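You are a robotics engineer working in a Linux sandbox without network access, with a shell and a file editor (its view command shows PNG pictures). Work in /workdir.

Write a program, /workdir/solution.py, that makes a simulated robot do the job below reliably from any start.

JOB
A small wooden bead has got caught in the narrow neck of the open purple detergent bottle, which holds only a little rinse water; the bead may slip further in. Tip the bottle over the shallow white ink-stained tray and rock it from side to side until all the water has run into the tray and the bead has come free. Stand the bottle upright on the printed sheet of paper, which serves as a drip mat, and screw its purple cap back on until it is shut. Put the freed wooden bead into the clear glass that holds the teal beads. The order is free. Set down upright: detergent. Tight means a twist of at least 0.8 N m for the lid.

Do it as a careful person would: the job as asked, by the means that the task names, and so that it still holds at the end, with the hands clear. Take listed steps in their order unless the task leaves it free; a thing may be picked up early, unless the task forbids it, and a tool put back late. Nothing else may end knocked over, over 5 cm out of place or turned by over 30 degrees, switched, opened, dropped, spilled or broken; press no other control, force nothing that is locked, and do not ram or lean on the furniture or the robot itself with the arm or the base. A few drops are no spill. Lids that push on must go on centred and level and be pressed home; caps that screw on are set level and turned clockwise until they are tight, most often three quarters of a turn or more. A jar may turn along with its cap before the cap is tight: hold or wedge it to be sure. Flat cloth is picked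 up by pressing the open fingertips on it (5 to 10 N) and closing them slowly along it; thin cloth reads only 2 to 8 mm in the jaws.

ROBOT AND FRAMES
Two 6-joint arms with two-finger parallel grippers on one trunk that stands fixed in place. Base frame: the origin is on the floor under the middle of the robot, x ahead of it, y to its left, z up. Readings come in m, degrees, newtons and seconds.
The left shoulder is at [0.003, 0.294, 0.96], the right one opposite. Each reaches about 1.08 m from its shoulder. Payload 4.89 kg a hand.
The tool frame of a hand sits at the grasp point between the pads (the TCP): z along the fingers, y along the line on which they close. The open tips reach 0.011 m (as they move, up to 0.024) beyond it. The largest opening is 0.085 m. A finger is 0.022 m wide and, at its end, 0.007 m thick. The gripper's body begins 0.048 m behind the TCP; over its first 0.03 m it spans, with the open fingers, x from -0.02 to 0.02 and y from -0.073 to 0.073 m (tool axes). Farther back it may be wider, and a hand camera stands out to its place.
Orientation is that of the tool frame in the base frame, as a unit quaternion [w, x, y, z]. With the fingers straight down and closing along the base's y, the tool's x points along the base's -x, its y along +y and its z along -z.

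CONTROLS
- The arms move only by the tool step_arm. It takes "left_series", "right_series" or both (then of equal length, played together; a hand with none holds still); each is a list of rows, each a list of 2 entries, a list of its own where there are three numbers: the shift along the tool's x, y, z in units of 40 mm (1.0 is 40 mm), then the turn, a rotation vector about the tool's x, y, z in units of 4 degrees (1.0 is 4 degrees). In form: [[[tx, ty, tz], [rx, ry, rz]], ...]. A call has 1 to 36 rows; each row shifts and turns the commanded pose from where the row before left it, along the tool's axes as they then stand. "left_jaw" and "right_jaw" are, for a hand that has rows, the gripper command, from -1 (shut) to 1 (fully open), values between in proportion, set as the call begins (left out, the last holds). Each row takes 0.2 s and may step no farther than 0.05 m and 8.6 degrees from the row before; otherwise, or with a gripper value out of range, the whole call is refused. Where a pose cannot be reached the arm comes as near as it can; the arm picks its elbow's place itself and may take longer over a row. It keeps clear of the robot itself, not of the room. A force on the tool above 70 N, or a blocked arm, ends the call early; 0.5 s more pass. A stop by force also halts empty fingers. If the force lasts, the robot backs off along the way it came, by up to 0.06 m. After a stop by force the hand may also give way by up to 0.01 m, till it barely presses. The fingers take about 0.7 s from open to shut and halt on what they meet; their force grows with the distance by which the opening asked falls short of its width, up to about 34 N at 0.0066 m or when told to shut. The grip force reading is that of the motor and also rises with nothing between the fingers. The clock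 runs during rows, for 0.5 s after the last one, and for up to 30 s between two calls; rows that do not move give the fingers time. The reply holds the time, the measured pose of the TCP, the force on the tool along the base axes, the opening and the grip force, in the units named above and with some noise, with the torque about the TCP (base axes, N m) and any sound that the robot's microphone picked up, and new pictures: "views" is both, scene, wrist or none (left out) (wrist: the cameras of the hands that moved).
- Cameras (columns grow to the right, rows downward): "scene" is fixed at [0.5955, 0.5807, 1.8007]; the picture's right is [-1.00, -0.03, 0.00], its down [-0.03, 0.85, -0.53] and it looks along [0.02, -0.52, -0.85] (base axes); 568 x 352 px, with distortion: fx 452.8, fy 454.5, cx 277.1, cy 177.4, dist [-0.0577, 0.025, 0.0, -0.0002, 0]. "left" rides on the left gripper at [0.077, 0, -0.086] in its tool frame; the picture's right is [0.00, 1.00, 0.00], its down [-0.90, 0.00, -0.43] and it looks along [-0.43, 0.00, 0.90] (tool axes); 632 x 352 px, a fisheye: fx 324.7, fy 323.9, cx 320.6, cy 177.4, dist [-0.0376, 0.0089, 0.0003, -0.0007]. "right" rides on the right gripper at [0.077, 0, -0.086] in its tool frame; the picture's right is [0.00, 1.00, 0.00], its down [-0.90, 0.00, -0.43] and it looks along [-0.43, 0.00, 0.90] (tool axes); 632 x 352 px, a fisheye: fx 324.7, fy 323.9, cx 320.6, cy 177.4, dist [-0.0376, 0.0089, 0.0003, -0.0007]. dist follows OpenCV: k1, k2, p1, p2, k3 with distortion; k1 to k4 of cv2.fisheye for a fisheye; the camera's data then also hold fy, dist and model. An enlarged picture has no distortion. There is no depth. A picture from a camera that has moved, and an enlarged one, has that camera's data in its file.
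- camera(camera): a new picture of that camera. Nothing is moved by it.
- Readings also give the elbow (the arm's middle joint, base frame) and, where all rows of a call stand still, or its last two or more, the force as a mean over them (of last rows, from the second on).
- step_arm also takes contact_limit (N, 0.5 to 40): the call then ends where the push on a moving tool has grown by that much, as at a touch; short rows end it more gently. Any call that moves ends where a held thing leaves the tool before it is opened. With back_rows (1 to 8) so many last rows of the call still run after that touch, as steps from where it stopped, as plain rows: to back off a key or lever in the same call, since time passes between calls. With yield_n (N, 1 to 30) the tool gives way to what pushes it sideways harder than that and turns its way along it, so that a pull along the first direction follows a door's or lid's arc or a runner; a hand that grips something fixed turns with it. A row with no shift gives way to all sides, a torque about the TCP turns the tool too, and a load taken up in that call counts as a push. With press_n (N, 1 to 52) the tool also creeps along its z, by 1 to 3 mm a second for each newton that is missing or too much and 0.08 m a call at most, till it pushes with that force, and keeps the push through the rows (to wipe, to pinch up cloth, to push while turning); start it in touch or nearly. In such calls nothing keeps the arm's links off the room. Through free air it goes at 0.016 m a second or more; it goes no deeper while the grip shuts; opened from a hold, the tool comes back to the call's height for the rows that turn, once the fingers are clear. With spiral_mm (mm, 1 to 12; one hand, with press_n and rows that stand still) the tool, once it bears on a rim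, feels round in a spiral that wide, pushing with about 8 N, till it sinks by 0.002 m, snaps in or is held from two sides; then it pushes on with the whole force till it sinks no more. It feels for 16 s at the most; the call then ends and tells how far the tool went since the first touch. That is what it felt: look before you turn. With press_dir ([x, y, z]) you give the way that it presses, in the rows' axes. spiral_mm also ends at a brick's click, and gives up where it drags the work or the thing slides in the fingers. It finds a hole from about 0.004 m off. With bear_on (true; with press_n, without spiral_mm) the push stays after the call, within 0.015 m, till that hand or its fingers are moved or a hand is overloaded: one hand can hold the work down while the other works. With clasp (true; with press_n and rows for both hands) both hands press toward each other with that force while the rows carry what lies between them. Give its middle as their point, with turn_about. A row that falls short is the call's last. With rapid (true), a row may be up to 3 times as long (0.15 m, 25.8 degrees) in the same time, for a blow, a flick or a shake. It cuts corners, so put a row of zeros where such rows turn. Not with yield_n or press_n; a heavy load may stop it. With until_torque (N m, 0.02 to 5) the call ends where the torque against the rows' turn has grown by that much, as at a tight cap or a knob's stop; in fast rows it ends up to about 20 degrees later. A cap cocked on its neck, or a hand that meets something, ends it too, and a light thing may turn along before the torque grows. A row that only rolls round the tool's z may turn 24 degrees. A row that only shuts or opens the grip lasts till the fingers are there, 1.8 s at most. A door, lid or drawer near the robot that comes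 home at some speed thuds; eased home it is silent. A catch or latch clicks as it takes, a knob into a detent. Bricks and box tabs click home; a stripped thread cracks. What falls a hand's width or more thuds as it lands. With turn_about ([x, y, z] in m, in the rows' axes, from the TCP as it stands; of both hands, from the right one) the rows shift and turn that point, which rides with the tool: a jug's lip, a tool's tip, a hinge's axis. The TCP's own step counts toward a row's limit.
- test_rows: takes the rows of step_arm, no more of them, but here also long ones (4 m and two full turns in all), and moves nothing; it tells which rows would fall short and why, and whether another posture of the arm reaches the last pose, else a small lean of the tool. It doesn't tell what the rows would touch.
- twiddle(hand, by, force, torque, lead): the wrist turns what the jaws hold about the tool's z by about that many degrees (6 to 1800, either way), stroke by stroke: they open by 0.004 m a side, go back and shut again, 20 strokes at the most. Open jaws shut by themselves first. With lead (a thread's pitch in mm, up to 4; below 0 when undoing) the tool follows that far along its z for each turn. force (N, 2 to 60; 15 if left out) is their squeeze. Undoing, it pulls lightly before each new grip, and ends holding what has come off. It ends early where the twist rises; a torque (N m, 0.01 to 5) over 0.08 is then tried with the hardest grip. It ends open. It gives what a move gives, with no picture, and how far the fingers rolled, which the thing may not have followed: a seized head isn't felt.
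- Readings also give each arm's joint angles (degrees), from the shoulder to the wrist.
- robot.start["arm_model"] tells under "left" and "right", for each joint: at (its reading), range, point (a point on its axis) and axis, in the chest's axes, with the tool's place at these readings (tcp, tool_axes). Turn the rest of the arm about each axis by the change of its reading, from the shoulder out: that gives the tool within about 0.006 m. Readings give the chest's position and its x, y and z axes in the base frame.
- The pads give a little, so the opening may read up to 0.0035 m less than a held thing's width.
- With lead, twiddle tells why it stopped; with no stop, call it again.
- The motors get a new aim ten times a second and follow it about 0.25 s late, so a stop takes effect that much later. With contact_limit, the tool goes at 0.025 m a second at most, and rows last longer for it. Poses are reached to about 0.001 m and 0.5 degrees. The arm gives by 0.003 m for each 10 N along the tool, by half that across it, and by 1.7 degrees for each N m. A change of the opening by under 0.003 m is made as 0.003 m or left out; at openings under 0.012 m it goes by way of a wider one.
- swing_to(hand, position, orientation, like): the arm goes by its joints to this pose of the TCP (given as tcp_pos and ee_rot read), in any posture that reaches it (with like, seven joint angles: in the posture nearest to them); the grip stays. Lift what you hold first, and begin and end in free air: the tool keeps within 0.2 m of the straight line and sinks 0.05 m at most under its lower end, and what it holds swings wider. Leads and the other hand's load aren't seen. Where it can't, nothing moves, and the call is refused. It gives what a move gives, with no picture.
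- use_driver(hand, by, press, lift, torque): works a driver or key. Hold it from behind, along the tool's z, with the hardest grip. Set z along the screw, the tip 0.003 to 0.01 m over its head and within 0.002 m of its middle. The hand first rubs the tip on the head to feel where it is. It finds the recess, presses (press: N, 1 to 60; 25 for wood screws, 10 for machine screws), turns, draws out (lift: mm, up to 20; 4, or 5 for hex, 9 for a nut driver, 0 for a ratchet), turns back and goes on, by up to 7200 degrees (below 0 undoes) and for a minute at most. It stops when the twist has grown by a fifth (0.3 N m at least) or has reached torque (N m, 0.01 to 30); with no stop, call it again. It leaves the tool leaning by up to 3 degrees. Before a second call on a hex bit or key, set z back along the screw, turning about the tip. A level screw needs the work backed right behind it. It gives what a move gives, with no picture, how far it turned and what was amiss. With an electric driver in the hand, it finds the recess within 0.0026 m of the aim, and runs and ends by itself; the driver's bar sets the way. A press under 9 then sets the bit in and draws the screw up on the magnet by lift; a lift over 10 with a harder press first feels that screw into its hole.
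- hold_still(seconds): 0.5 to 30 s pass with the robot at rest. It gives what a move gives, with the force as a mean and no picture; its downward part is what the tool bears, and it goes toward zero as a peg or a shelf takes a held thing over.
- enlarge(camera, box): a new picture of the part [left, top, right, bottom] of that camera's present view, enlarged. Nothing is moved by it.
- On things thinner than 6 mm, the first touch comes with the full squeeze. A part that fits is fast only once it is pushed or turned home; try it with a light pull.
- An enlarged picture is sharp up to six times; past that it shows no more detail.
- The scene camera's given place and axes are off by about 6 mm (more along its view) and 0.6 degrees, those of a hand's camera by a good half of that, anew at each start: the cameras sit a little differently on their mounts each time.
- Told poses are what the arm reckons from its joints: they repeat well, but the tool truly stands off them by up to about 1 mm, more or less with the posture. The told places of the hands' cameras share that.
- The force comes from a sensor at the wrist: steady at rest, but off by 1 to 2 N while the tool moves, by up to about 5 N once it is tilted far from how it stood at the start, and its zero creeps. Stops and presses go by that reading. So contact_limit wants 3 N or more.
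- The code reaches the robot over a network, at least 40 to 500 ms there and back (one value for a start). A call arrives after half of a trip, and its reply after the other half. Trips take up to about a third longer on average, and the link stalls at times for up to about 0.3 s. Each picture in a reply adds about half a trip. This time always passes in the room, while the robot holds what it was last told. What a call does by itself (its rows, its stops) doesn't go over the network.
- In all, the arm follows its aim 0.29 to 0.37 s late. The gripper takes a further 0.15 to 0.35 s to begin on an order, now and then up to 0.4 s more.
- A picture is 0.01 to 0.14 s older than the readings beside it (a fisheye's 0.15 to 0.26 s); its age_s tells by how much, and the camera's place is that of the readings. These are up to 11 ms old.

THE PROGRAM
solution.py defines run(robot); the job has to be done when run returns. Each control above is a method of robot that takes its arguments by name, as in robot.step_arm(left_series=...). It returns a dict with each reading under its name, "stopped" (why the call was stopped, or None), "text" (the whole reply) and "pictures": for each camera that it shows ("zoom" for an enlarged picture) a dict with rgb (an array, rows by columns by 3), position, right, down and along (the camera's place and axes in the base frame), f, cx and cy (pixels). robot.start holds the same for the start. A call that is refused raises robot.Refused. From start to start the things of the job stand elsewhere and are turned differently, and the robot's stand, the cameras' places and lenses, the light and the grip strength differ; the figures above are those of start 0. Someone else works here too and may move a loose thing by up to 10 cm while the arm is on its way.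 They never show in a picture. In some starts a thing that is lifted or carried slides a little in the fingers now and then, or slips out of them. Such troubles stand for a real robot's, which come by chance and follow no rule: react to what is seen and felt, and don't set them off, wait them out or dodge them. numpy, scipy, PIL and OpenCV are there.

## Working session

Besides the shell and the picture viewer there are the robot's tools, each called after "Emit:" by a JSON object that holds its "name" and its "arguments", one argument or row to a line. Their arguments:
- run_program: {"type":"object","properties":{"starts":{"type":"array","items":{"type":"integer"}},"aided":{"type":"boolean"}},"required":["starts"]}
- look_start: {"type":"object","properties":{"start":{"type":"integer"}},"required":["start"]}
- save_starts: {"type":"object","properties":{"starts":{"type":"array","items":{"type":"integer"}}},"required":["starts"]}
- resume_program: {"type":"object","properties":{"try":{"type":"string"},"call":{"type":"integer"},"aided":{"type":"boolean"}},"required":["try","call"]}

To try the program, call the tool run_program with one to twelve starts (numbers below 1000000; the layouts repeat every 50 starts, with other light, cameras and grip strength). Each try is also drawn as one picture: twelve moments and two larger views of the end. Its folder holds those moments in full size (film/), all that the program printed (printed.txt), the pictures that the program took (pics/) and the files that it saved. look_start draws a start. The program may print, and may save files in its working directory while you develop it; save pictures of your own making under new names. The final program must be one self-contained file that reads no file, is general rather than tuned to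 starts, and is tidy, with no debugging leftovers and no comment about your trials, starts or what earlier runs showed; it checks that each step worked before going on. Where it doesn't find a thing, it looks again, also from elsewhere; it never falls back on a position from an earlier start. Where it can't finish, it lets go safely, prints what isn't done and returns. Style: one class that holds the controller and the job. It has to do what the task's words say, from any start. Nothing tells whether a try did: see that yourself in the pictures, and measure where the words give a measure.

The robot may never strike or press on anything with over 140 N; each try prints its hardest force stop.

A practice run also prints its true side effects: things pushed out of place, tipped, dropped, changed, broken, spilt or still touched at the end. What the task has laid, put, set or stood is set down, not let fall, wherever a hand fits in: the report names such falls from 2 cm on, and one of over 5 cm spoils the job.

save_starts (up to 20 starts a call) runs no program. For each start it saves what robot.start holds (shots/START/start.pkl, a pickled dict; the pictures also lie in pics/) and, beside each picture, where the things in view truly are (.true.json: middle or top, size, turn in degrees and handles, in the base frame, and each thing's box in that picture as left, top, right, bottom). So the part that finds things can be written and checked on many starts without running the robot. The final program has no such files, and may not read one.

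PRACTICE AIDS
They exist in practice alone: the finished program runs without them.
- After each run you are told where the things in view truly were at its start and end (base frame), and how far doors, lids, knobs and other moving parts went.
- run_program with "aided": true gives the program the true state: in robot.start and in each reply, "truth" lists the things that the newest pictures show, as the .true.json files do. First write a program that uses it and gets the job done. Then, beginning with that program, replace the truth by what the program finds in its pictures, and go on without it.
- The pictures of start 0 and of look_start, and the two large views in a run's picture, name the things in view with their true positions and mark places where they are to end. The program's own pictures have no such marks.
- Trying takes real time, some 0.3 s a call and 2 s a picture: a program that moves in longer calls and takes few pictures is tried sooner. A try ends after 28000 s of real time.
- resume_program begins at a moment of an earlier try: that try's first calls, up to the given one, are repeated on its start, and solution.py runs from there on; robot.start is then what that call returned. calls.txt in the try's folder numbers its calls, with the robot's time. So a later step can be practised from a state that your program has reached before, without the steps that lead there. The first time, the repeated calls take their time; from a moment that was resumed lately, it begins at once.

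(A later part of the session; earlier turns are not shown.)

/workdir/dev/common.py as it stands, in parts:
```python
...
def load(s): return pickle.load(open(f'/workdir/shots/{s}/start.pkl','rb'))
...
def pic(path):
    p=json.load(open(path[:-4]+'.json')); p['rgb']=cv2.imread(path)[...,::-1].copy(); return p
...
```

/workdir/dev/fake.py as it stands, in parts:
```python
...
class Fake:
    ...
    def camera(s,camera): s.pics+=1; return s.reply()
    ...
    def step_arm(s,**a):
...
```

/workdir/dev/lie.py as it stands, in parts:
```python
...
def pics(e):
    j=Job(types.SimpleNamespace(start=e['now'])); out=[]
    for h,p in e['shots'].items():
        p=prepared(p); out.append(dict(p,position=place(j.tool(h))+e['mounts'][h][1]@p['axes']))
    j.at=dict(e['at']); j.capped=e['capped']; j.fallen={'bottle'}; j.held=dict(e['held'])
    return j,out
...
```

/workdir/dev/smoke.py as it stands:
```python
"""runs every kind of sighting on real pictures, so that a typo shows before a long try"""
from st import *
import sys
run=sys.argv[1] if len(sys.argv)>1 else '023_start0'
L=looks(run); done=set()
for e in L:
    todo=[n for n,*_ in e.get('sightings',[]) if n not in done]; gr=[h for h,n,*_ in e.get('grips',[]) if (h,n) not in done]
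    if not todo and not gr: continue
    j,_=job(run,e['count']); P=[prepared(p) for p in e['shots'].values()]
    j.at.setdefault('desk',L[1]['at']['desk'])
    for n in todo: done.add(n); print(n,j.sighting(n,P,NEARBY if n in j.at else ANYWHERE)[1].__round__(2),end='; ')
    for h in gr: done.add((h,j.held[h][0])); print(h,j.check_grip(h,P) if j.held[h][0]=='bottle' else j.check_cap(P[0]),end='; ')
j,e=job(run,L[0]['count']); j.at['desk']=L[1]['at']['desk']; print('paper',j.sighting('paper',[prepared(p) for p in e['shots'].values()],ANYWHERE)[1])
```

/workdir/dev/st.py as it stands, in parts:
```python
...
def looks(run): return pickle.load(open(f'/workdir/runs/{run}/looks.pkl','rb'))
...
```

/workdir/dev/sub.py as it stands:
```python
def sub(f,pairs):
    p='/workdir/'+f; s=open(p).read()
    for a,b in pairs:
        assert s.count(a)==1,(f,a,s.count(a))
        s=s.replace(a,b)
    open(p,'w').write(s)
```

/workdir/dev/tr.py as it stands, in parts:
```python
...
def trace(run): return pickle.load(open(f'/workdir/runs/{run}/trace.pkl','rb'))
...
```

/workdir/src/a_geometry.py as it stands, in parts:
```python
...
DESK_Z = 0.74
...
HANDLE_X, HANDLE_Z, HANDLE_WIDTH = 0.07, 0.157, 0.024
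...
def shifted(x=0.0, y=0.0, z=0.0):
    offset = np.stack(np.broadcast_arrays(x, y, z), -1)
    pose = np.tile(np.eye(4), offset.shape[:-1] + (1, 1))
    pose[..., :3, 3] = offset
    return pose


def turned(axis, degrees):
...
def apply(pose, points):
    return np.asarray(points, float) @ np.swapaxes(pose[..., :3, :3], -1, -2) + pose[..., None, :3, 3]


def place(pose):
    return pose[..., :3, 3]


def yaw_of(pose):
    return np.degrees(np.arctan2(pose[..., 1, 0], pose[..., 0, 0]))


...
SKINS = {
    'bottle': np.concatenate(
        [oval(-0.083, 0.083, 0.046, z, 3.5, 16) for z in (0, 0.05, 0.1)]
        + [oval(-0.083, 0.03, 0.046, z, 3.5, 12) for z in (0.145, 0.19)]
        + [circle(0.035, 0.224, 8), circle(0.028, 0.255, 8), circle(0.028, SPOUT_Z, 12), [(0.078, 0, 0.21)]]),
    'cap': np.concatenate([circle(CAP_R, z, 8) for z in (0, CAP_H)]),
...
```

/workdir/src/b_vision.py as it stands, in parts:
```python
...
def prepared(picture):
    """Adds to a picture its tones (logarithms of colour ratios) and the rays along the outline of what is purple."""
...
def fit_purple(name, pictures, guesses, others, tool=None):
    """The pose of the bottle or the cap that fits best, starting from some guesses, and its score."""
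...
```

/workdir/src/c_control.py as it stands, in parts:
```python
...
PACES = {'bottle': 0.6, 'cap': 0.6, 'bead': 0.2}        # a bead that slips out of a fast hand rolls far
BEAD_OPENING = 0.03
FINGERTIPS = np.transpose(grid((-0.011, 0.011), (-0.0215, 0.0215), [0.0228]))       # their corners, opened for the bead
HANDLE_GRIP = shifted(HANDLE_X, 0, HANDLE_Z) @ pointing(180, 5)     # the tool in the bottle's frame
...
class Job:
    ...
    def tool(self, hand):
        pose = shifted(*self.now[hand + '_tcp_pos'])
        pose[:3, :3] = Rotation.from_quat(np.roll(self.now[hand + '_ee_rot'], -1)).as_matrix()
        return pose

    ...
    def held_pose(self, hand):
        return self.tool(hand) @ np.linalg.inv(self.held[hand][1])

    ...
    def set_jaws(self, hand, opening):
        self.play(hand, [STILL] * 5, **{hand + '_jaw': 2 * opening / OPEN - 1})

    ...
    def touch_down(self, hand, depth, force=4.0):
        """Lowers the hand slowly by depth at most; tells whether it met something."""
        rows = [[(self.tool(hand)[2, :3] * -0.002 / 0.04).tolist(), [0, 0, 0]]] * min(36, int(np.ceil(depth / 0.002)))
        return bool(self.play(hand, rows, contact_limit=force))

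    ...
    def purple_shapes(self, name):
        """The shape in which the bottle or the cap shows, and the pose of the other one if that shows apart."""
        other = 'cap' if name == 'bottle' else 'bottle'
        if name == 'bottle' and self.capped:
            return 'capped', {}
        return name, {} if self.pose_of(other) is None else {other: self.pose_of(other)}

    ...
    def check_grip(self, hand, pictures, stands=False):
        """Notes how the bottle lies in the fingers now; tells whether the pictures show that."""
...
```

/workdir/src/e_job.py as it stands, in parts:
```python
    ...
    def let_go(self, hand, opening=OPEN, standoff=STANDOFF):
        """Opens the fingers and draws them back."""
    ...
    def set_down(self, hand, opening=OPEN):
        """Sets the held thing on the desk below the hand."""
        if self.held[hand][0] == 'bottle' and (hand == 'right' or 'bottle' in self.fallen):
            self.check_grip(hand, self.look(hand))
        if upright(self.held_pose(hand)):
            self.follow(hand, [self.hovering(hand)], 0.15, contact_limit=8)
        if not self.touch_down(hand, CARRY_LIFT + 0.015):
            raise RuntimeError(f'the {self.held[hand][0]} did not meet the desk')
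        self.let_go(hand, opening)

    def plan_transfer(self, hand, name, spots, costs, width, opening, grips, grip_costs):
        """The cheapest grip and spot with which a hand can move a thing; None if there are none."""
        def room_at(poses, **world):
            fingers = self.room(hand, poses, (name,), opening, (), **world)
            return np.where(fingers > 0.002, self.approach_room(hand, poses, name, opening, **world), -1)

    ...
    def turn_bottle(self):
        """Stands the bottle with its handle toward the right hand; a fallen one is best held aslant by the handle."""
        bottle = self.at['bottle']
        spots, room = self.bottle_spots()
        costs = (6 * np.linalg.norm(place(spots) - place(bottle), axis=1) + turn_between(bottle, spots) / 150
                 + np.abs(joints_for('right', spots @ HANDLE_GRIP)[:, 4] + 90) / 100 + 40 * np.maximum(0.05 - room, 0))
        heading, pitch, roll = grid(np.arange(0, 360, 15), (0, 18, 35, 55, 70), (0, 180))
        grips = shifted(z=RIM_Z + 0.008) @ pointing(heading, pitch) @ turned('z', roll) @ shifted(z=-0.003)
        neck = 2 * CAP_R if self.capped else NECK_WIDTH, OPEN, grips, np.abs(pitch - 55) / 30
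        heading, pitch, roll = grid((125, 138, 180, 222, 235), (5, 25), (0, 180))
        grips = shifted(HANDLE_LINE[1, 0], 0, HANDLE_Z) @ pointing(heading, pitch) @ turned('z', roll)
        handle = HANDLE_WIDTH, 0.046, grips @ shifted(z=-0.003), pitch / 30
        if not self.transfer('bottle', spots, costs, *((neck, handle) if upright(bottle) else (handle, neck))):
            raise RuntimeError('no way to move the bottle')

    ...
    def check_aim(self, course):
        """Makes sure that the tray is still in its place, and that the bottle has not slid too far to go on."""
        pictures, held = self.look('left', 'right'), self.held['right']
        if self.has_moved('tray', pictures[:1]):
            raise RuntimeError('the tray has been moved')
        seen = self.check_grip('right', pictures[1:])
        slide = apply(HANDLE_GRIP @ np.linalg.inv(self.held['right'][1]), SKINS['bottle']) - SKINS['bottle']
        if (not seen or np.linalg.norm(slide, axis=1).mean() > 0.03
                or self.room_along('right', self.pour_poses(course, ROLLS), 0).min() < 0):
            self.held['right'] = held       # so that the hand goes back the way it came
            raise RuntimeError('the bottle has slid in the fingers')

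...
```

View /tmp/s222.png

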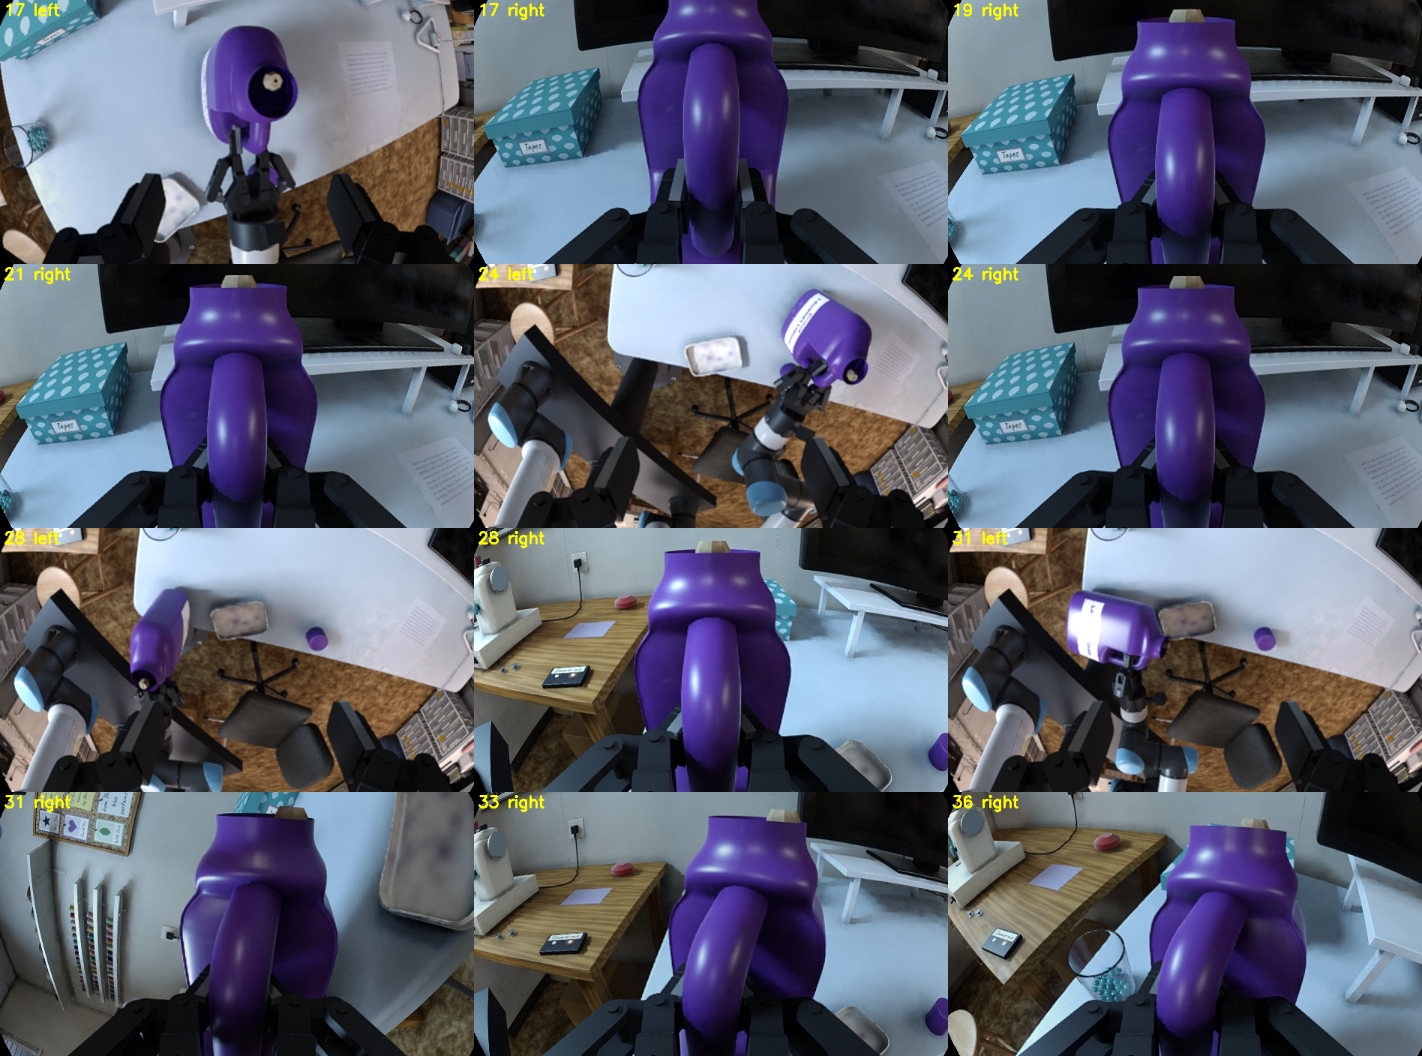

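```bash
cd /workdir; cat > solution.py <<'E'
import numpy as np, cv2
STILL=[[0,0,0],[0,0,0]]
def run(robot):
    ims=[]
    def shot(tag):
        r=robot.camera(camera='right'); ims.append(r['pictures']['right']['rgb'][:352,:632])
        r2=robot.camera(camera='left'); ims.append(r2['pictures']['left']['rgb'][:352,:632])
        b=[t for t in r['truth']+r2['truth'] if 'deterg' in t['name']][:1]
        print(tag,r['right_tcp_pos'],r['right_force'],r['right_moment'],r['right_grip_width'],[(t['centre'],t.get('yaw'),t.get('tilt')) for t in b])
    shot('down')
    robot.step_arm(right_series=[STILL]*5,right_jaw=1); shot('open')
    robot.step_arm(right_series=[[[0,0,-.28],[0,0,0]]]*4); shot('back45')
    robot.step_arm(right_series=[[[0,0,-.28],[0,0,0]]]*4); shot('back90')
    cv2.imwrite('x.png',np.vstack([np.hstack(ims[i:i+2]) for i in range(0,8,2)])[...,::-1])
E
cd dev; cat > /tmp/w.py <<'E'
import glob,pickle,numpy as np
for f in sorted(glob.glob('/workdir/runs/*/trace.pkl')):
    run=f.split('/')[-2]
    if int(run[:3])<41: continue
    try: T=pickle.load(open(f,'rb'))
    except Exception: continue
    W=[(t['count'],t['where'].split('/')[-2:],t['now']['right_grip_width']) for t in T if 'right_grip_width' in t['now'] and .027<t['now']['right_grip_width']<.04 and not t['where'].endswith('look')]
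    if W: print(run,len(W),W[0],W[-1][1],max(w[2] for w in W),'|',open(f.replace('trace.pkl','printed.txt')).read().count('slid'))
E
python3 /tmp/w.py
```

```text
041_start106 9 (34, ['lift_bottle', 'hover'], 0.0277) ['set_down', 'touch_down'] 0.0289 | 2
042_start136 6 (146, ['lift_bottle', 'hover'], 0.0288) ['set_down', 'touch_down'] 0.0288 | 0
043_start130 6 (119, ['lift_bottle', 'hover'], 0.0272) ['set_down', 'touch_down'] 0.0272 | 0
044_start60 4 (40, ['view', 'go_to_any'], 0.0274) ['set_down', 'touch_down'] 0.0277 | 1
045_start50 18 (34, ['empty_bottle', 'lift_bottle'], 0.0273) ['set_down', 'touch_down'] 0.0301 | 0
045_start62 6 (41, ['empty_bottle', 'pour'], 0.0288) ['set_down', 'touch_down'] 0.0292 | 1
046_start77 7 (38, ['view', 'go_to_any'], 0.028) ['set_down', 'touch_down'] 0.03 | 1
047_start151 1 (62, ['empty_bottle', 'pour'], 0.0381) ['empty_bottle', 'pour'] 0.0381 | 0
047_start153 1 (116, ['stand_on_paper', 'lift_bottle'], 0.0381) ['stand_on_paper', 'lift_bottle'] 0.0381 | 0
047_start82 11 (40, ['empty_bottle', 'pour'], 0.0381) ['set_down', 'touch_down'] 0.0381 | 2
047_start84 1 (103, ['carry_to_paper', 'carry_to_any'], 0.0376) ['carry_to_paper', 'carry_to_any'] 0.0376 | 0
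047_start87 1 (45, ['pour', 'tip'], 0.038) ['pour', 'tip'] 0.038 | 0
050_start154 1 (62, ['empty_bottle', 'pour'], 0.0379) ['empty_bottle', 'pour'] 0.0379 | 0
050_start156 1 (49, ['pour', 'tip'], 0.038) ['pour', 'tip'] 0.038 | 1
050_start157 11 (39, ['empty_bottle', 'pour'], 0.0296) ['set_down', 'touch_down'] 0.0296 | 0
050_start159 1 (50, ['pour', 'tip'], 0.038) ['pour', 'tip'] 0.038 | 1
050_start160 1 (124, ['carry_to_paper', 'carry_to_any'], 0.0376) ['carry_to_paper', 'carry_to_any'] 0.0376 | 0
050_start161 1 (58, ['pour', 'tip'], 0.0376) ['pour', 'tip'] 0.0376 | 0
050_start163 7 (118, ['stand_on_paper', 'lift_bottle'], 0.0295) ['set_down', 'touch_down'] 0.0295 | 0
052_start77 5 (38, ['empty_bottle', 'lift_bottle'], 0.0284) ['set_down', 'touch_down'] 0.0284 | 1
076_start187 2 (42, ['empty_bottle', 'pour'], 0.029) ['pour', 'tip'] 0.029 | 1
076_start188 10 (37, ['view', 'go_to_any'], 0.0289) ['set_down', 'touch_down'] 0.0289 | 2
076_start203 4 (143, ['carry_to_paper', 'carry_to_any'], 0.0285) ['set_down', 'touch_down'] 0.0285 | 0
079_start222 7 (18, ['empty_bottle', 'lift_bottle'], 0.0288) ['pour', 'tip'] 0.03 | 1
```

Emit:
{"name": "resume_program", "arguments": {
  "try": "079_start222",
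  "call": 38,
  "aided": true
}}

```text
start 222: the program crashed; ended at 96 s after 2 calls; force stops 0; side effects: detergent is still touched; picture: runs/080_start222/film.png
truly, at the start (base frame, m): laundry detergent middle [0.835, 0.17, 0.881], turned -146.0 degrees; mixing tray middle [0.559, 0.165, 0.748], turned -18.0 degrees; paper sheet middle [1.047, -0.177, 0.74], its own corners [[0.87, -0.187, 0.74], [1.012, -0.35, 0.74], [1.223, -0.167, 0.74], [1.081, -0.004, 0.74]], 100% lying open; wooden bead middle [0.843, 0.176, 0.99], turned 124.0 degrees; bead jar middle [0.566, 0.482, 0.786], turned 8.0 degrees
truly, at the end (base frame, m): laundry detergent middle [0.669, 0.328, 0.897], turned -135.0 degrees; mixing tray middle [0.559, 0.165, 0.748], turned -18.0 degrees; paper sheet middle [1.047, -0.177, 0.74], its own corners [[0.87, -0.187, 0.74], [1.012, -0.35, 0.74], [1.223, -0.167, 0.74], [1.081, -0.004, 0.74]], 100% lying open; wooden bead middle [0.698, 0.36, 0.997], turned 94.0 degrees; bead jar middle [0.566, 0.482, 0.786], turned 8.0 degrees; lid middle [0.721, 0.014, 0.76], turned -45.0 degrees; keepsake box lid middle [0.856, 0.629, 0.828], turned -42.0 degrees; keepsake box middle [0.856, 0.629, 0.79], turned -42.0 degrees
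Traceback (most recent call last):
  File "solution.py", line 10, in run
    shot('down')
    ~~~~^^^^^^^^
  File "solution.py", line 9, in shot
    print(tag,r['right_tcp_pos'],r['right_force'],r['right_moment'],r['right_grip_width'],[(t['centre'],t.get('yaw'),t.get('tilt')) for t in b])
              ~^^^^^^^^^^^^^^^^^
KeyError: 'right_tcp_pos'
```

```bash
cd /workdir; sed -i "s/print(tag,r\['right_tcp_pos'\]/r=robot.hold_still(seconds=.5); print(tag,r['right_tcp_pos']/" solution.py; grep -n print solution.py
```

```text
9:        r=robot.hold_still(seconds=.5); print(tag,r['right_tcp_pos'],r['right_force'],r['right_moment'],r['right_grip_width'],[(t['centre'],t.get('yaw'),t.get('tilt')) for t in b])
```

Emit:
{"name": "resume_program", "arguments": {
  "try": "079_start222",
  "call": 38,
  "aided": true
}}

```text
start 222: the program ran to its end; ended at 109 s after 15 calls; force stops 0; side effects: detergent is still touched; picture: runs/081_start222/film.png
truly, at the start (base frame, m): laundry detergent middle [0.835, 0.17, 0.881], turned -146.0 degrees; mixing tray middle [0.559, 0.165, 0.748], turned -18.0 degrees; paper sheet middle [1.047, -0.177, 0.74], its own corners [[0.87, -0.187, 0.74], [1.012, -0.35, 0.74], [1.223, -0.167, 0.74], [1.081, -0.004, 0.74]], 100% lying open; wooden bead middle [0.843, 0.176, 0.99], turned 124.0 degrees; bead jar middle [0.566, 0.482, 0.786], turned 8.0 degrees
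truly, at the end (base frame, m): laundry detergent middle [0.662, 0.217, 0.907], turned -180.0 degrees; mixing tray middle [0.559, 0.164, 0.748], turned -18.0 degrees; paper sheet middle [1.047, -0.177, 0.74], its own corners [[0.87, -0.187, 0.74], [1.012, -0.35, 0.74], [1.223, -0.167, 0.74], [1.081, -0.004, 0.74]], 100% lying open; wooden bead middle [0.729, 0.206, 0.992], turned 56.0 degrees; bead jar middle [0.566, 0.482, 0.786], turned 8.0 degrees; lid middle [0.721, 0.014, 0.76], turned -45.0 degrees
down [0.6356, 0.3121, 0.943] [0.5, 3.5, 0.9] [-0.1, 0.07, -0.07] 0.0235 [([0.669, 0.328, 0.897], -135.0, 18)]
open [0.6355, 0.312, 0.943] [0.2, 3.4, 1.1] [-0.14, 0.08, -0.08] 0.0853 [([0.701, 0.304, 0.897], -166.0, 25)]
back45 [0.6207, 0.272, 0.9545] [0.6, 3.6, 0.4] [-0.09, 0.1, -0.05] 0.0853 [([0.682, 0.256, 0.898], -171.0, 25)]
back90 [0.6065, 0.2314, 0.9657] [0.5, 4.1, -1.3] [-0.01, 0.12, -0.1] 0.0853 [([0.662, 0.217, 0.907], -180.0, 32)]
```

```bash
cd /workdir; ls runs/081_start222; python3 -c "
import cv2; im=cv2.imread('runs/081_start222/x.png'); cv2.imwrite('/tmp/x.png',cv2.resize(im,None,fx=.8,fy=.8))"
```

```text
calls.txt
film
film.png
pics
printed.txt
solution.py
x.png
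```

View /tmp/x.png

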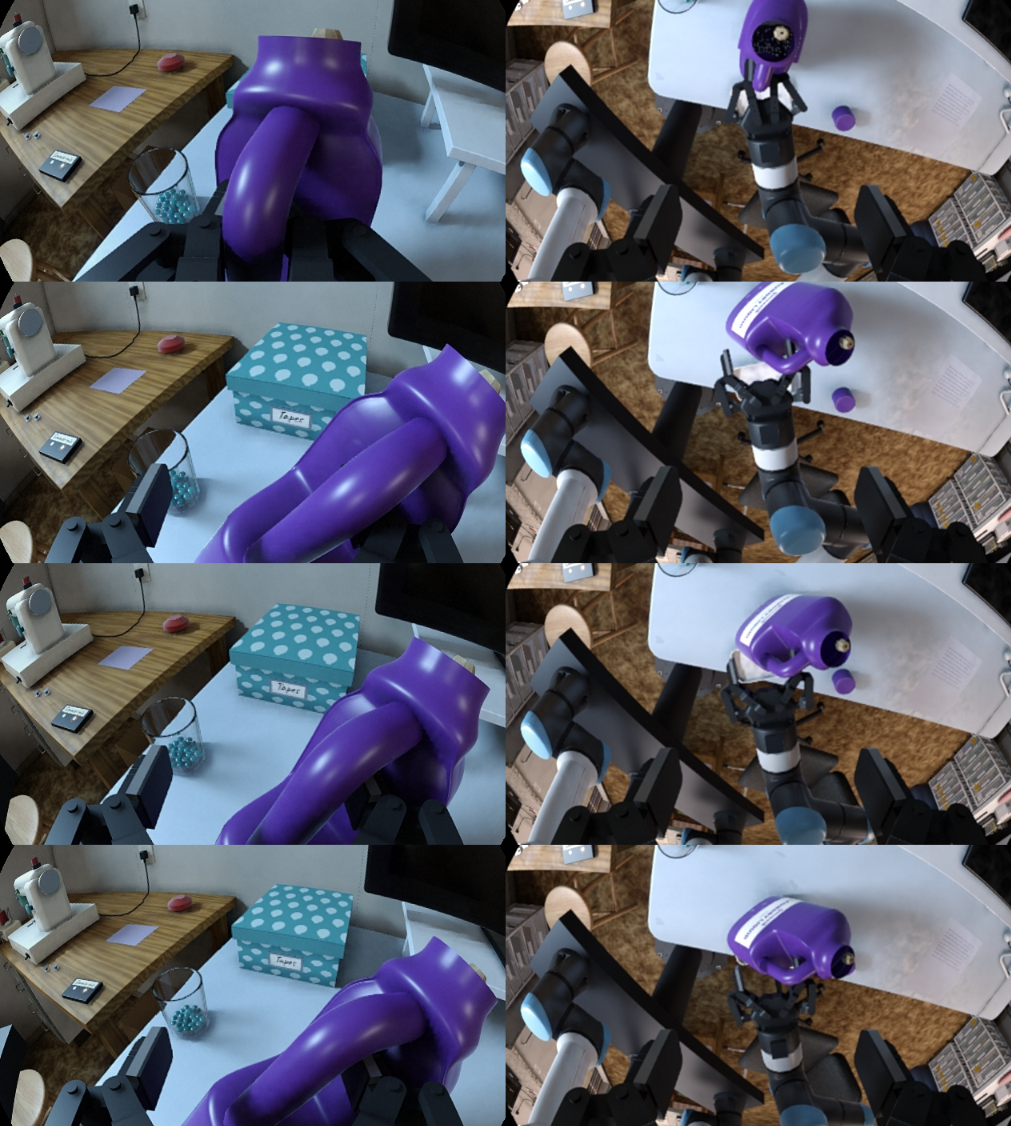

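```bash
cd /workdir; grep -n "def fit_purple" -A48 src/b_vision.py; cat dev/gset.py dev/gev.py | cut -c1-220; ls runs/081_start222/pics | head -20; grep -n "def runpics" -A12 dev/common.py; grep -n "def pic" -A8 dev/common.py
```

```text
257:def fit_purple(name, pictures, guesses, others, tool=None):
258-    """The pose of the bottle or the cap that fits best, starting from some guesses, and its score."""
259-    stands = tool is None and upright(np.array(guesses)).all()
260-    outline = outline_near(name, guesses[0], pictures, others, 0.04 if stands else 0.15, 200)
261-    pose, _ = max((fit_outline(name, guess, tool, outline) for guess in guesses), key=lambda fit: fit[1])
262-    outline = outline_near(name, pose, pictures, others, 0.025 if tool is None else 0.15, 400)
263-    return fit_outline(name, pose, tool, outline, (0.004, 0.002))
264-
265-
266-def shading(pictures, pose):
267-    """The share of the cap that shows as it should: dark where one looks into its opening, and light elsewhere."""
268-    points, agrees = np.concatenate([INSIDES['cap'], circle(0.008, CAP_H / 2, 8)]), []
269-    for picture in pictures:
270-        eye = apply(np.linalg.inv(pose), [picture['position']])[0]
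271-        entry = points + (eye - points) * points[:, 2:] / (points[:, 2:] - eye[2])
272-        into = (eye[2] < 0) & (np.linalg.norm(entry, axis=1) < CAP_R - 0.003)
273-        dark = tone_at(picture, 'light', apply(pose, points)) < np.percentile(picture['light'], 80) - 1.3
274-        agrees.append(into == dark)
275-    return np.mean(agrees)
276-
277-
278-def fit_fallen_cap(pictures, guesses, others, before):
279-    """Like fit_purple, for a cap that may lie any way round; in doubt it still points as before."""
280-    fits = [fit_purple('cap', pictures, guesses[upright(guesses) == stands], others) for stands in (True, False)]
281-    fits += [(pose @ CAP_FLIP, score) for pose, score in fits]
282-    return max(fits, key=lambda fit: fit[1] + shading(pictures, fit[0]) + 0.08 * fit[0][:3, 2] @ before[:3, 2])
283-
284-
"""collects the in-hand looks of the right hand"""
from st import *
import os
S=[]
for d in sorted(glob.glob('/workdir/runs/0[23]*')):
    if not os.path.exists(d+'/looks.pkl') or not os.path.exists(d+'/trace.pkl'): continue
    run=os.path.basename(d); T={t['count']:t for t in pickle.load(open(d+'/trace.pkl','rb'))}
    for e in looks(run):
        w=T[e['count']]['where']
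        if any(g[0]=='right' for g in e.get('grips',[])) and 'seat_cap' not in w and 'grip_handle' not in w and not w.endswith(('take_handle/look/look','take_handle/look')):
            if any(x['name']=='laundry detergent' for x in T[e['count']]['now'].get('truth') or []): S.append((run,w,e))
pickle.dump(S,open('gset.pkl','wb')); print(len(S))
import sys,time
from st import *
from multiprocessing import Pool
S=[s for s in pickle.load(open('gset.pkl','rb')) if s[0][:3] not in ('023','024')]
def errs(pose,t):
    c=place(pose@shifted(z=.1415))-t['centre']; h=place(pose@shifted(.066,0,.157))-t['handles'][0]
    return 1000*np.linalg.norm(c),1000*np.linalg.norm(h),abs(np.degrees(np.arccos(np.clip(pose[2,2],-1,1)))-t['tilt'])
def one(a):
    i,both=a; run,w,e=S[i]
    j=Job(types.SimpleNamespace(start=e['now'])); j.at=dict(e['at']); j.held=dict(e['held']); j.capped=e['capped']
    P=[prepared(p) for h,p in e['shots'].items() if both or h=='right']; t=time.time()
    before=errs(j.held_pose('right'),e['true']['bottle'])
    seen=j.check_grip('right',P)
    return (seen,*errs(j.held_pose("right"),e["true"]["bottle"]),before[0],time.time()-t,fit_purple("bottle",P,[j.held_pose("right")],j.other_purple("bottle"),j.tool("right"))[1])
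if __name__=='__main__':
    both=len(sys.argv)>1 and sys.argv[1]=='both'; idx=[i for i in range(len(S)) if not both or len(S[i][2]['shots'])==2][::int(sys.argv[2]) if len(sys.argv)>2 else 1]
    with Pool(2) as p: R=np.array(p.map(one,[(i,both) for i in idx],8),float)
    print(len(R),'unseen',(R[:,0]==0).sum(),'centre',np.percentile(R[:,1],[50,90,97,100]).round(1),'handle',np.percentile(R[:,2],[50,90,97,100]).round(1),'tilt',np.percentile(R[:,3],[50,90,97,100]).round(1),"sec",R[:,5].
    for k in np.argsort(-R[:,1])[:12]: print(S[idx[k]][0][:3],S[idx[k]][0][9:],S[idx[k]][2]['count'],R[k,:5].round().astype(int),R[k,6].round(2),end=' | ')
    print('\nunseen',[(S[idx[k]][0],S[idx[k]][2]['count']) for k in np.flatnonzero(R[:,0]==0)])
054_right.json
054_right.png
055_left.json
055_left.png
059_right.json
059_right.png
060_left.json
060_left.png
063_right.json
063_right.png
064_left.json
064_left.png
068_right.json
068_right.png
069_left.json
069_left.png
42:def runpics(run,pat='*'): return sorted(glob.glob(f'/workdir/runs/{run}*/pics/{pat}.png'))
43-def show(files,cols=3,out='/workdir/view/a.png',scale=1):
44-    ims=[]
45-    for f in files:
46-        im=cv2.imread(f)[...,::-1].copy()
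47-        if scale!=1: im=cv2.resize(im,None,fx=scale,fy=scale,interpolation=cv2.INTER_AREA if scale<1 else cv2.INTER_CUBIC)
48-        cv2.putText(im,os.path.basename(f)[:-4],(5,18),0,0.6,(255,255,0),1); ims.append(im)
49-    sheet(ims,cols,out)
50-def deskview(p,z,u0=-0.05,u1=1.25,v0=0.35,v1=1.2,res=0.0025):
51-    U,V=np.meshgrid(np.arange(u0,u1,res),np.arange(v1,v0,-res)); r=np.sqrt(.5)
52-    P=np.stack([(U+V)*r,(V-U)*r,np.full_like(U,z)],-1); uv=project(p,P).astype(np.float32)
53-    im=cv2.remap(p['rgb'],uv[...,0],uv[...,1],cv2.INTER_LINEAR)
54-    return im
40:def pic(path):
41-    p=json.load(open(path[:-4]+'.json')); p['rgb']=cv2.imread(path)[...,::-1].copy(); return p
42-def runpics(run,pat='*'): return sorted(glob.glob(f'/workdir/runs/{run}*/pics/{pat}.png'))
43-def show(files,cols=3,out='/workdir/view/a.png',scale=1):
44-    ims=[]
45-    for f in files:
46-        im=cv2.imread(f)[...,::-1].copy()
47-        if scale!=1: im=cv2.resize(im,None,fx=scale,fy=scale,interpolation=cv2.INTER_AREA if scale<1 else cv2.INTER_CUBIC)
48-        cv2.putText(im,os.path.basename(f)[:-4],(5,18),0,0.6,(255,255,0),1); ims.append(im)
```

```bash
cd /workdir/dev; export OMP_NUM_THREADS=1 OPENBLAS_NUM_THREADS=1; sed -n 205,256p ../src/b_vision.py; cat st.py | head -20; cat > /tmp/g.py <<'E'
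import sys; sys.path.insert(0,'/workdir/dev')
from st import *
from common import pic
np.set_printoptions(suppress=True,precision=3,linewidth=200)
L=pickle.load(open('/workdir/runs/079_start222/looks.pkl','rb')); T=pickle.load(open('/workdir/runs/079_start222/trace.pkl','rb'))
e=[x for x in L if x['count']==36][0]; now=T[37]['now']
def job(now,held):
    j=Job(types.SimpleNamespace(start=now)); j.at=dict(e['at']); j.held=dict(held); j.mounts=dict(e['mounts']); return j
def show(tag,j,P):
    pose=j.held_pose('right'); print(tag,place(pose@shifted(z=.1415)),'tilt',np.degrees(np.arccos(pose[2,2])).round(1),'yaw',yaw_of(pose).round(),'score',round(fit_purple('bottle',P,[pose],j.purple_shapes('bottle')[1],j.tool('right'))[1],2))
j=job(now,e['held']); pics={}
for h,f in (('right','054_right'),('left','055_left')):
    p=prepared(pic(f'/workdir/runs/081_start222/pics/{f}.png')); pics[h]=dict(p,position=place(j.tool(h))+j.mounts[h][1]@p['axes'])
print('true [0.669 0.328 0.897] tilt 18 yaw -135')
for hs in (['right'],['left','right'],['left']):
    j=job(now,e['held']); P=[pics[h] for h in hs]; print(j.check_grip('right',P),end=' '); show(hs,j,P)
    print(j.check_grip('right',P),end=' '); show(hs,j,P)
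E
python3 /tmp/g.py
```

```text
    points, first = passing(name, pose, eyes, rays)
    mouth = (np.hypot(*first.T[:2]) < 0.0235) & (first[:, 2] > 0.24)
    label = (np.abs(first - (0, 0, 0.046)) < (0.072, 1, 0.042)).all(1) & (name != 'cap')
    miss = depth(name, points)
    return points, miss, (sharp & ~mouth & ~label) | (miss > 0)


def fit_outline(name, pose, tool, outline, widths=(0.016, 0.008, 0.004, 0.002)):
    """Moves a thing on the desk, or in the tool, till it fits an outline; tells its pose and the share that agrees."""
    pivot = np.linalg.inv(pose) @ (standing(*middle_of(name, pose)[:2]) if tool is None else tool)
    kind = 'cap' if name == 'cap' else 'bottle'
    freedom = IN_HAND if tool is not None else (ON_DESK if upright(pose) else FALLEN)[kind]
    freedom, moved = np.concatenate([freedom[:3], np.radians(freedom[3:])]) + 1e-6, np.zeros(6)
    for width in np.repeat(widths, 3):
        points, miss, counts = misses(name, pose, outline)
        slope = depth(name, points[:, None] + 0.002 * np.eye(3)) - depth(name, points[:, None] - 0.002 * np.eye(3))
        along = outline[1] @ pose[:3, :3]
        normal = unit(slope - along * (slope * along).sum(1, keepdims=True) + 1e-9) @ pivot[:3, :3]
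        change = np.concatenate([normal, np.cross(apply(np.linalg.inv(pivot), points), normal)], 1)
        weighted = change.T * counts / (1 + (miss / width) ** 2) ** 2 / (4 * width) ** 2
        step = np.linalg.solve(weighted @ change + np.diag(freedom ** -2), weighted @ miss - moved / freedom ** 2)
        move = shifted(*step[:3])
        move[:3, :3] = Rotation.from_rotvec(step[3:]).as_matrix()
        pose, moved = pose @ pivot @ move @ np.linalg.inv(pivot), moved + step
    grazes = np.abs(miss) < 0.003
    return pose, grazes.sum() / max((counts | grazes).sum(), 0.6 * len(miss), 30)


def likeliest(name, pictures, guesses):
    """The few among many guesses at the bottle's pose whose silhouettes cover the most purple and the least else."""
    covers = np.zeros(len(guesses))
    for picture in pictures:
        tone = picture['purple'][::4, ::4] - 0.1
        rows, columns = pixels_of(picture, apply(guesses, SKINS['bottle'] * (1, 1, HEIGHTS[name] / SPOUT_Z)))
        for index, corners in enumerate((np.stack([columns, rows], -1) / 4).round().astype(np.int32)):
            silhouette = cv2.fillConvexPoly(np.zeros(tone.shape, np.uint8), cv2.convexHull(corners), 1)
            covers[index] += (tone * silhouette).sum()
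    return guesses[np.argsort(-covers)[:6]]


def purple_scores(name, pictures, poses, others):
    """For each picture and pose, from -1 to 1, how purple the thing's place is; 0 where another explains it."""
    scores = np.array([np.nan_to_num(tone_at(picture, 'purple', apply(poses, INSIDES[name]))).mean(-1)
                       for picture in pictures])
    for picture, row in zip(pictures, scores):
        for other, other_pose in others.items():
            rays = unit(middle_of(name, poses[row > 0]) - picture['position'])
            eyes = np.broadcast_to(picture['position'], rays.shape)
            row[row > 0] *= depth(other, passing(other, other_pose, eyes, rays)[0]) > 0.005
    return scores


"""rebuild a Job from a logged look"""
import pickle,glob,numpy as np,types
src=''.join(open('/workdir/src/'+f).read() for f in ('a_geometry.py','b_vision.py','c_control.py','e_job.py'))
G={}; exec(compile(src,'sol','exec'),G); globals().update({k:v for k,v in G.items() if not k.startswith('__')})
np.set_printoptions(suppress=True,precision=3,linewidth=190)
def looks(run): return pickle.load(open(f'/workdir/runs/{run}/looks.pkl','rb'))
def job(run,count=None):
    L=looks(run); e=L[-1] if count is None else [e for e in L if e['count']==count][0]
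    j=Job(types.SimpleNamespace(start=e['now'])); j.at=dict(e['at']); j.held=dict(e['held']); j.capped=e['capped']; j.mounts=e['mounts']
    for h,n,d,g in e.get('grips',[]): j.held[h]=(n,g)
    return j,e
true [0.669 0.328 0.897] tilt 18 yaw -135
True ['right'] [0.672 0.34  0.893] tilt 0.1 yaw -140.0 score 0.69
True ['right'] [0.672 0.339 0.893] tilt 0.1 yaw -140.0 score 0.69
True ['left', 'right'] [0.671 0.337 0.894] tilt 1.5 yaw -138.0 score 0.6
True ['left', 'right'] [0.67  0.336 0.894] tilt 1.5 yaw -136.0 score 0.6
True ['left'] [0.67  0.336 0.896] tilt 1.7 yaw -136.0 score 0.54
True ['left'] [0.668 0.333 0.894] tilt 1.5 yaw -135.0 score 0.54
```

```bash
cd /workdir/dev; export OMP_NUM_THREADS=1 OPENBLAS_NUM_THREADS=1; grep -n "IN_HAND" ../src/b_vision.py | head -2; sed -i '/^for hs in/,$d' /tmp/g.py; cat >> /tmp/g.py <<'E'
for hs in (['right'],['left','right']):
  P=[pics[h] for h in hs]
  for pitch in (-24,-18,-12,-6,0,12):
    j=job(now,e['held']); tool=j.tool('right'); g=tool@turned('y',pitch)@np.linalg.inv(tool)@j.held_pose('right')
    pose,score=fit_purple('bottle',P,[g],j.purple_shapes('bottle')[1],tool)
    print(hs,pitch,place(pose@shifted(z=.1415)),'axis',pose[:3,2],'yaw',yaw_of(pose).round(),round(score,2),'lowest',(apply(pose,SKINS['bottle'])[:,2].min()-.74).round(3))
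E
python3 /tmp/g.py
```

```text
144:IN_HAND = (0.008, 0.001, 0.008, 8, 8, 4)
216:    freedom = IN_HAND if tool is not None else (ON_DESK if upright(pose) else FALLEN)[kind]
true [0.669 0.328 0.897] tilt 18 yaw -135
['right'] -24 [0.667 0.328 0.891] axis [0.115 0.243 0.963] yaw -141.0 0.41 lowest -0.007
['right'] -18 [0.67  0.334 0.894] axis [0.071 0.148 0.986] yaw -140.0 0.65 lowest 0.001
['right'] -12 [0.671 0.336 0.893] axis [0.053 0.107 0.993] yaw -140.0 0.65 lowest 0.003
['right'] -6 [0.671 0.338 0.893] axis [0.029 0.047 0.998] yaw -140.0 0.7 lowest 0.007
['right'] 0 [0.672 0.34  0.893] axis [-0.001 -0.002  1.   ] yaw -140.0 0.7 lowest 0.011
['right'] 12 [0.675 0.348 0.9  ] axis [-0.056 -0.187  0.981] yaw -141.0 0.41 lowest 0.006
['left', 'right'] -24 [0.666 0.326 0.89 ] axis [0.109 0.277 0.955] yaw -139.0 0.5 lowest -0.01
['left', 'right'] -18 [0.668 0.331 0.895] axis [0.068 0.189 0.98 ] yaw -138.0 0.57 lowest -0.0
['left', 'right'] -12 [0.668 0.333 0.894] axis [0.045 0.117 0.992] yaw -138.0 0.59 lowest 0.004
['left', 'right'] -6 [0.669 0.335 0.894] axis [0.023 0.042 0.999] yaw -138.0 0.57 lowest 0.008
['left', 'right'] 0 [0.671 0.337 0.894] axis [-0.025  0.005  1.   ] yaw -138.0 0.56 lowest 0.011
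['left', 'right'] 12 [0.672 0.348 0.905] axis [-0.074 -0.189  0.979] yaw -136.0 0.28 lowest 0.009
```

```bash
cd /workdir; sed -i "s/right_jaw=1)/right_jaw=2*.042\/.085-1)/" solution.py; grep -n right_jaw solution.py
```

```text
11:    robot.step_arm(right_series=[STILL]*5,right_jaw=2*.042/.085-1); shot('open')
```

Emit:
{"name": "resume_program", "arguments": {
  "try": "079_start222",
  "call": 38,
  "aided": true
}}

```text
start 222: the program ran to its end; ended at 108 s after 15 calls; force stops 0; side effects: detergent is still touched; picture: runs/082_start222/film.png
truly, at the start (base frame, m): laundry detergent middle [0.835, 0.17, 0.881], turned -146.0 degrees; mixing tray middle [0.559, 0.165, 0.748], turned -18.0 degrees; paper sheet middle [1.047, -0.177, 0.74], its own corners [[0.87, -0.187, 0.74], [1.012, -0.35, 0.74], [1.223, -0.167, 0.74], [1.081, -0.004, 0.74]], 100% lying open; wooden bead middle [0.843, 0.176, 0.99], turned 124.0 degrees; bead jar middle [0.566, 0.482, 0.786], turned 8.0 degrees
truly, at the end (base frame, m): laundry detergent middle [0.648, 0.27, 0.888], turned -151.0 degrees; mixing tray middle [0.559, 0.165, 0.748], turned -18.0 degrees; paper sheet middle [1.047, -0.177, 0.74], its own corners [[0.87, -0.187, 0.74], [1.012, -0.35, 0.74], [1.223, -0.167, 0.74], [1.081, -0.004, 0.74]], 100% lying open; wooden bead middle [0.674, 0.281, 0.994], turned 88.0 degrees; bead jar middle [0.566, 0.482, 0.786], turned 8.0 degrees; lid middle [0.721, 0.014, 0.76], turned -45.0 degrees
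down [0.6356, 0.3121, 0.943] [0.5, 3.5, 0.9] [-0.1, 0.07, -0.07] 0.0235 [([0.669, 0.328, 0.897], -135.0, 18)]
open [0.6355, 0.3121, 0.943] [-0.4, 3.6, 1.4] [-0.16, 0.06, -0.14] 0.042 [([0.687, 0.32, 0.896], -163.0, 19)]
back45 [0.6212, 0.2716, 0.9544] [-0.1, 3.7, 0.4] [-0.06, 0.06, -0.14] 0.042 [([0.668, 0.286, 0.895], -162.0, 18)]
back90 [0.6065, 0.2316, 0.9659] [-0.1, 3.3, 1.2] [-0.15, 0.07, -0.12] 0.042 [([0.648, 0.27, 0.888], -151.0, 8)]
```

```bash
cd /workdir; python3 -c "
import cv2; im=cv2.imread('runs/082_start222/x.png'); cv2.imwrite('/tmp/x.png',cv2.resize(im,None,fx=.7,fy=.7))"
```

```text
(no output)
```

View /tmp/x.png

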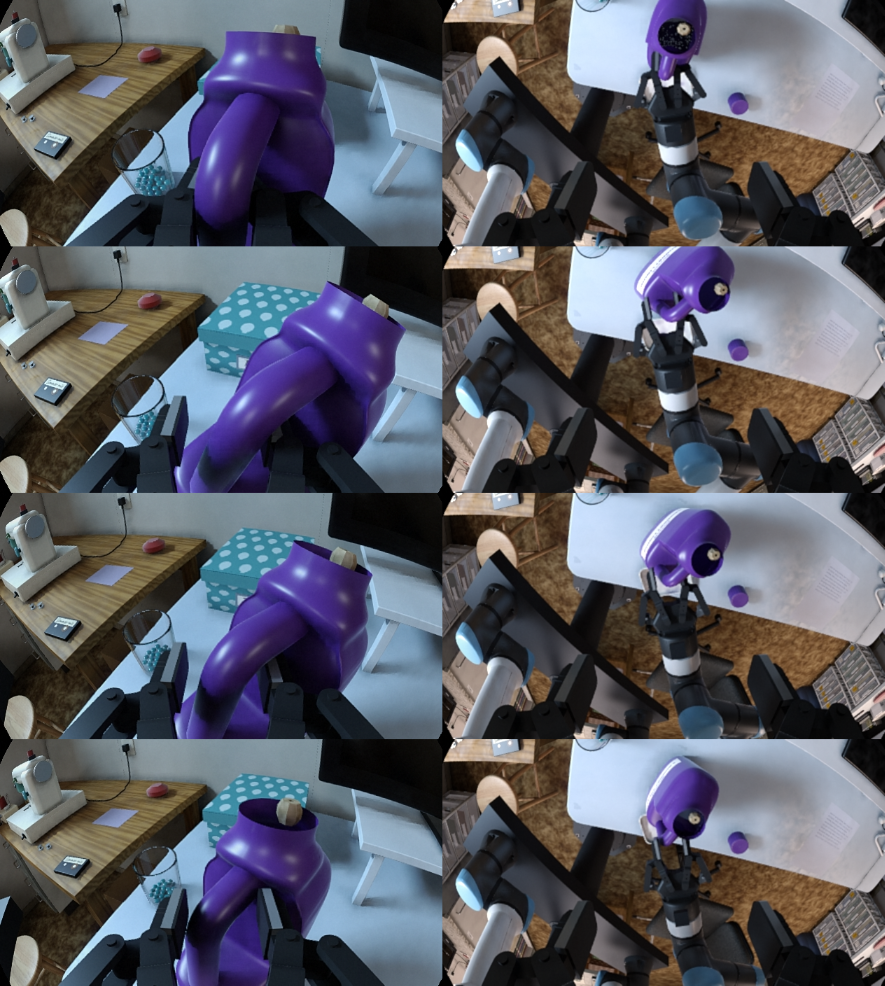

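```bash
cd /workdir; python3 - <<'E'
s=open('solution.py').read()
s=s.replace("    robot.step_arm(right_series=[STILL]*5,right_jaw=2*.042/.085-1); shot('open')\n","""    r=robot.step_arm(right_series=[STILL]*5,right_jaw=2*.042/.085-1)
    from scipy.spatial.transform import Rotation
    R=Rotation.from_quat(np.roll(r['right_ee_rot'],-1)).as_matrix()
    print(robot.step_arm(right_series=[[(R[2]*-.0045/.04).tolist(),[0,0,0]]]*10,contact_limit=8)['stopped']); shot('lowered')
""")
open('solution.py','w').write(s)
E
```

```text
(no output)
```

Emit:
{"name": "resume_program", "arguments": {
  "try": "079_start222",
  "call": 38,
  "aided": true
}}

```text
start 222: the program ran to its end; ended at 111 s after 16 calls; force stops 0; side effects: none; picture: runs/083_start222/film.png
truly, at the start (base frame, m): laundry detergent middle [0.835, 0.17, 0.881], turned -146.0 degrees; mixing tray middle [0.559, 0.165, 0.748], turned -18.0 degrees; paper sheet middle [1.047, -0.177, 0.74], its own corners [[0.87, -0.187, 0.74], [1.012, -0.35, 0.74], [1.223, -0.167, 0.74], [1.081, -0.004, 0.74]], 100% lying open; wooden bead middle [0.843, 0.176, 0.99], turned 124.0 degrees; bead jar middle [0.566, 0.482, 0.786], turned 8.0 degrees
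truly, at the end (base frame, m): laundry detergent middle [0.692, 0.339, 0.881], turned -150.0 degrees; mixing tray middle [0.559, 0.165, 0.748], turned -18.0 degrees; paper sheet middle [1.047, -0.177, 0.74], its own corners [[0.87, -0.187, 0.74], [1.012, -0.35, 0.74], [1.223, -0.167, 0.74], [1.081, -0.004, 0.74]], 100% lying open; wooden bead middle [0.703, 0.345, 0.99], turned 83.0 degrees; bead jar middle [0.566, 0.482, 0.786], turned 8.0 degrees; lid middle [0.721, 0.014, 0.76], turned -45.0 degrees
down [0.6356, 0.3121, 0.943] [0.1, 3.2, 1.2] [-0.11, 0.06, -0.11] 0.0235 [([0.669, 0.328, 0.897], -135.0, 18)]
None
lowered [0.6351, 0.3117, 0.898] [0.3, 3.8, 1.4] [-0.2, 0.1, -0.09] 0.042 [([0.692, 0.339, 0.881], -150.0, 0)]
back45 [0.6212, 0.2716, 0.9096] [0.4, 4.0, 0.8] [-0.11, 0.08, -0.12] 0.042 [([0.692, 0.339, 0.881], -150.0, 0)]
back90 [0.6064, 0.2306, 0.9216] [0.3, 3.7, 0.9] [-0.12, 0.07, -0.11] 0.042 [([0.692, 0.339, 0.881], -150.0, 0)]
```

```bash
cd /workdir; cat > /tmp/ed1.py <<'E'
from sub import sub
sub('src/e_job.py',[
("""            raise RuntimeError(f'the {self.held[hand][0]} did not meet the desk')
        self.let_go(hand, opening)
""","""            raise RuntimeError(f'the {self.held[hand][0]} did not meet the desk')
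        above = place(self.tool(hand))[2] - DESK_Z - HANDLE_Z
        if above > 0.015 and self.opening(hand) < HANDLE_OPENING:       # a finger may be caught under the handle's arch
            opening = HANDLE_OPENING
            self.set_jaws(hand, opening)
            self.touch_down(hand, above, 8)
        self.let_go(hand, opening)
"""),
("""handle = HANDLE_WIDTH, 0.046, grips""","""handle = HANDLE_WIDTH, 0.046, grips"""),
("""        if (not seen or np.linalg.norm(slide, axis=1).mean() > 0.03
""","""        curled = self.opening('right') > HANDLE_WIDTH + 0.003       # round the handle, which can then twist in them
        if (not seen or curled or np.linalg.norm(slide, axis=1).mean() > 0.03
"""),
])
sub('src/c_control.py',[("""BEAD_OPENING = 0.03
""","""BEAD_OPENING, HANDLE_OPENING = 0.03, 0.042
""")])
E
PYTHONPATH=dev python3 /tmp/ed1.py; sh src/dev.sh; cd dev; export OMP_NUM_THREADS=1 OPENBLAS_NUM_THREADS=1; (python3 smoke.py | tail -3) & python3 fake.py 0 1; wait; awk 'length>120' ../src/[abce]_*.py; mkdir -p backup/084; cp ../src/* backup/084/
```

```text
bottle 0.74; cap 0.83; tray 0.55; glass 0.67; right True; bead 0.91; left None; paper 0.6736223
0 ok cpu 17.7 simt 335 calls 97 pics 49 ['left bottle p55 0.26', 'pour 50 -1 12 [0.059 0.051 0.043]']
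```

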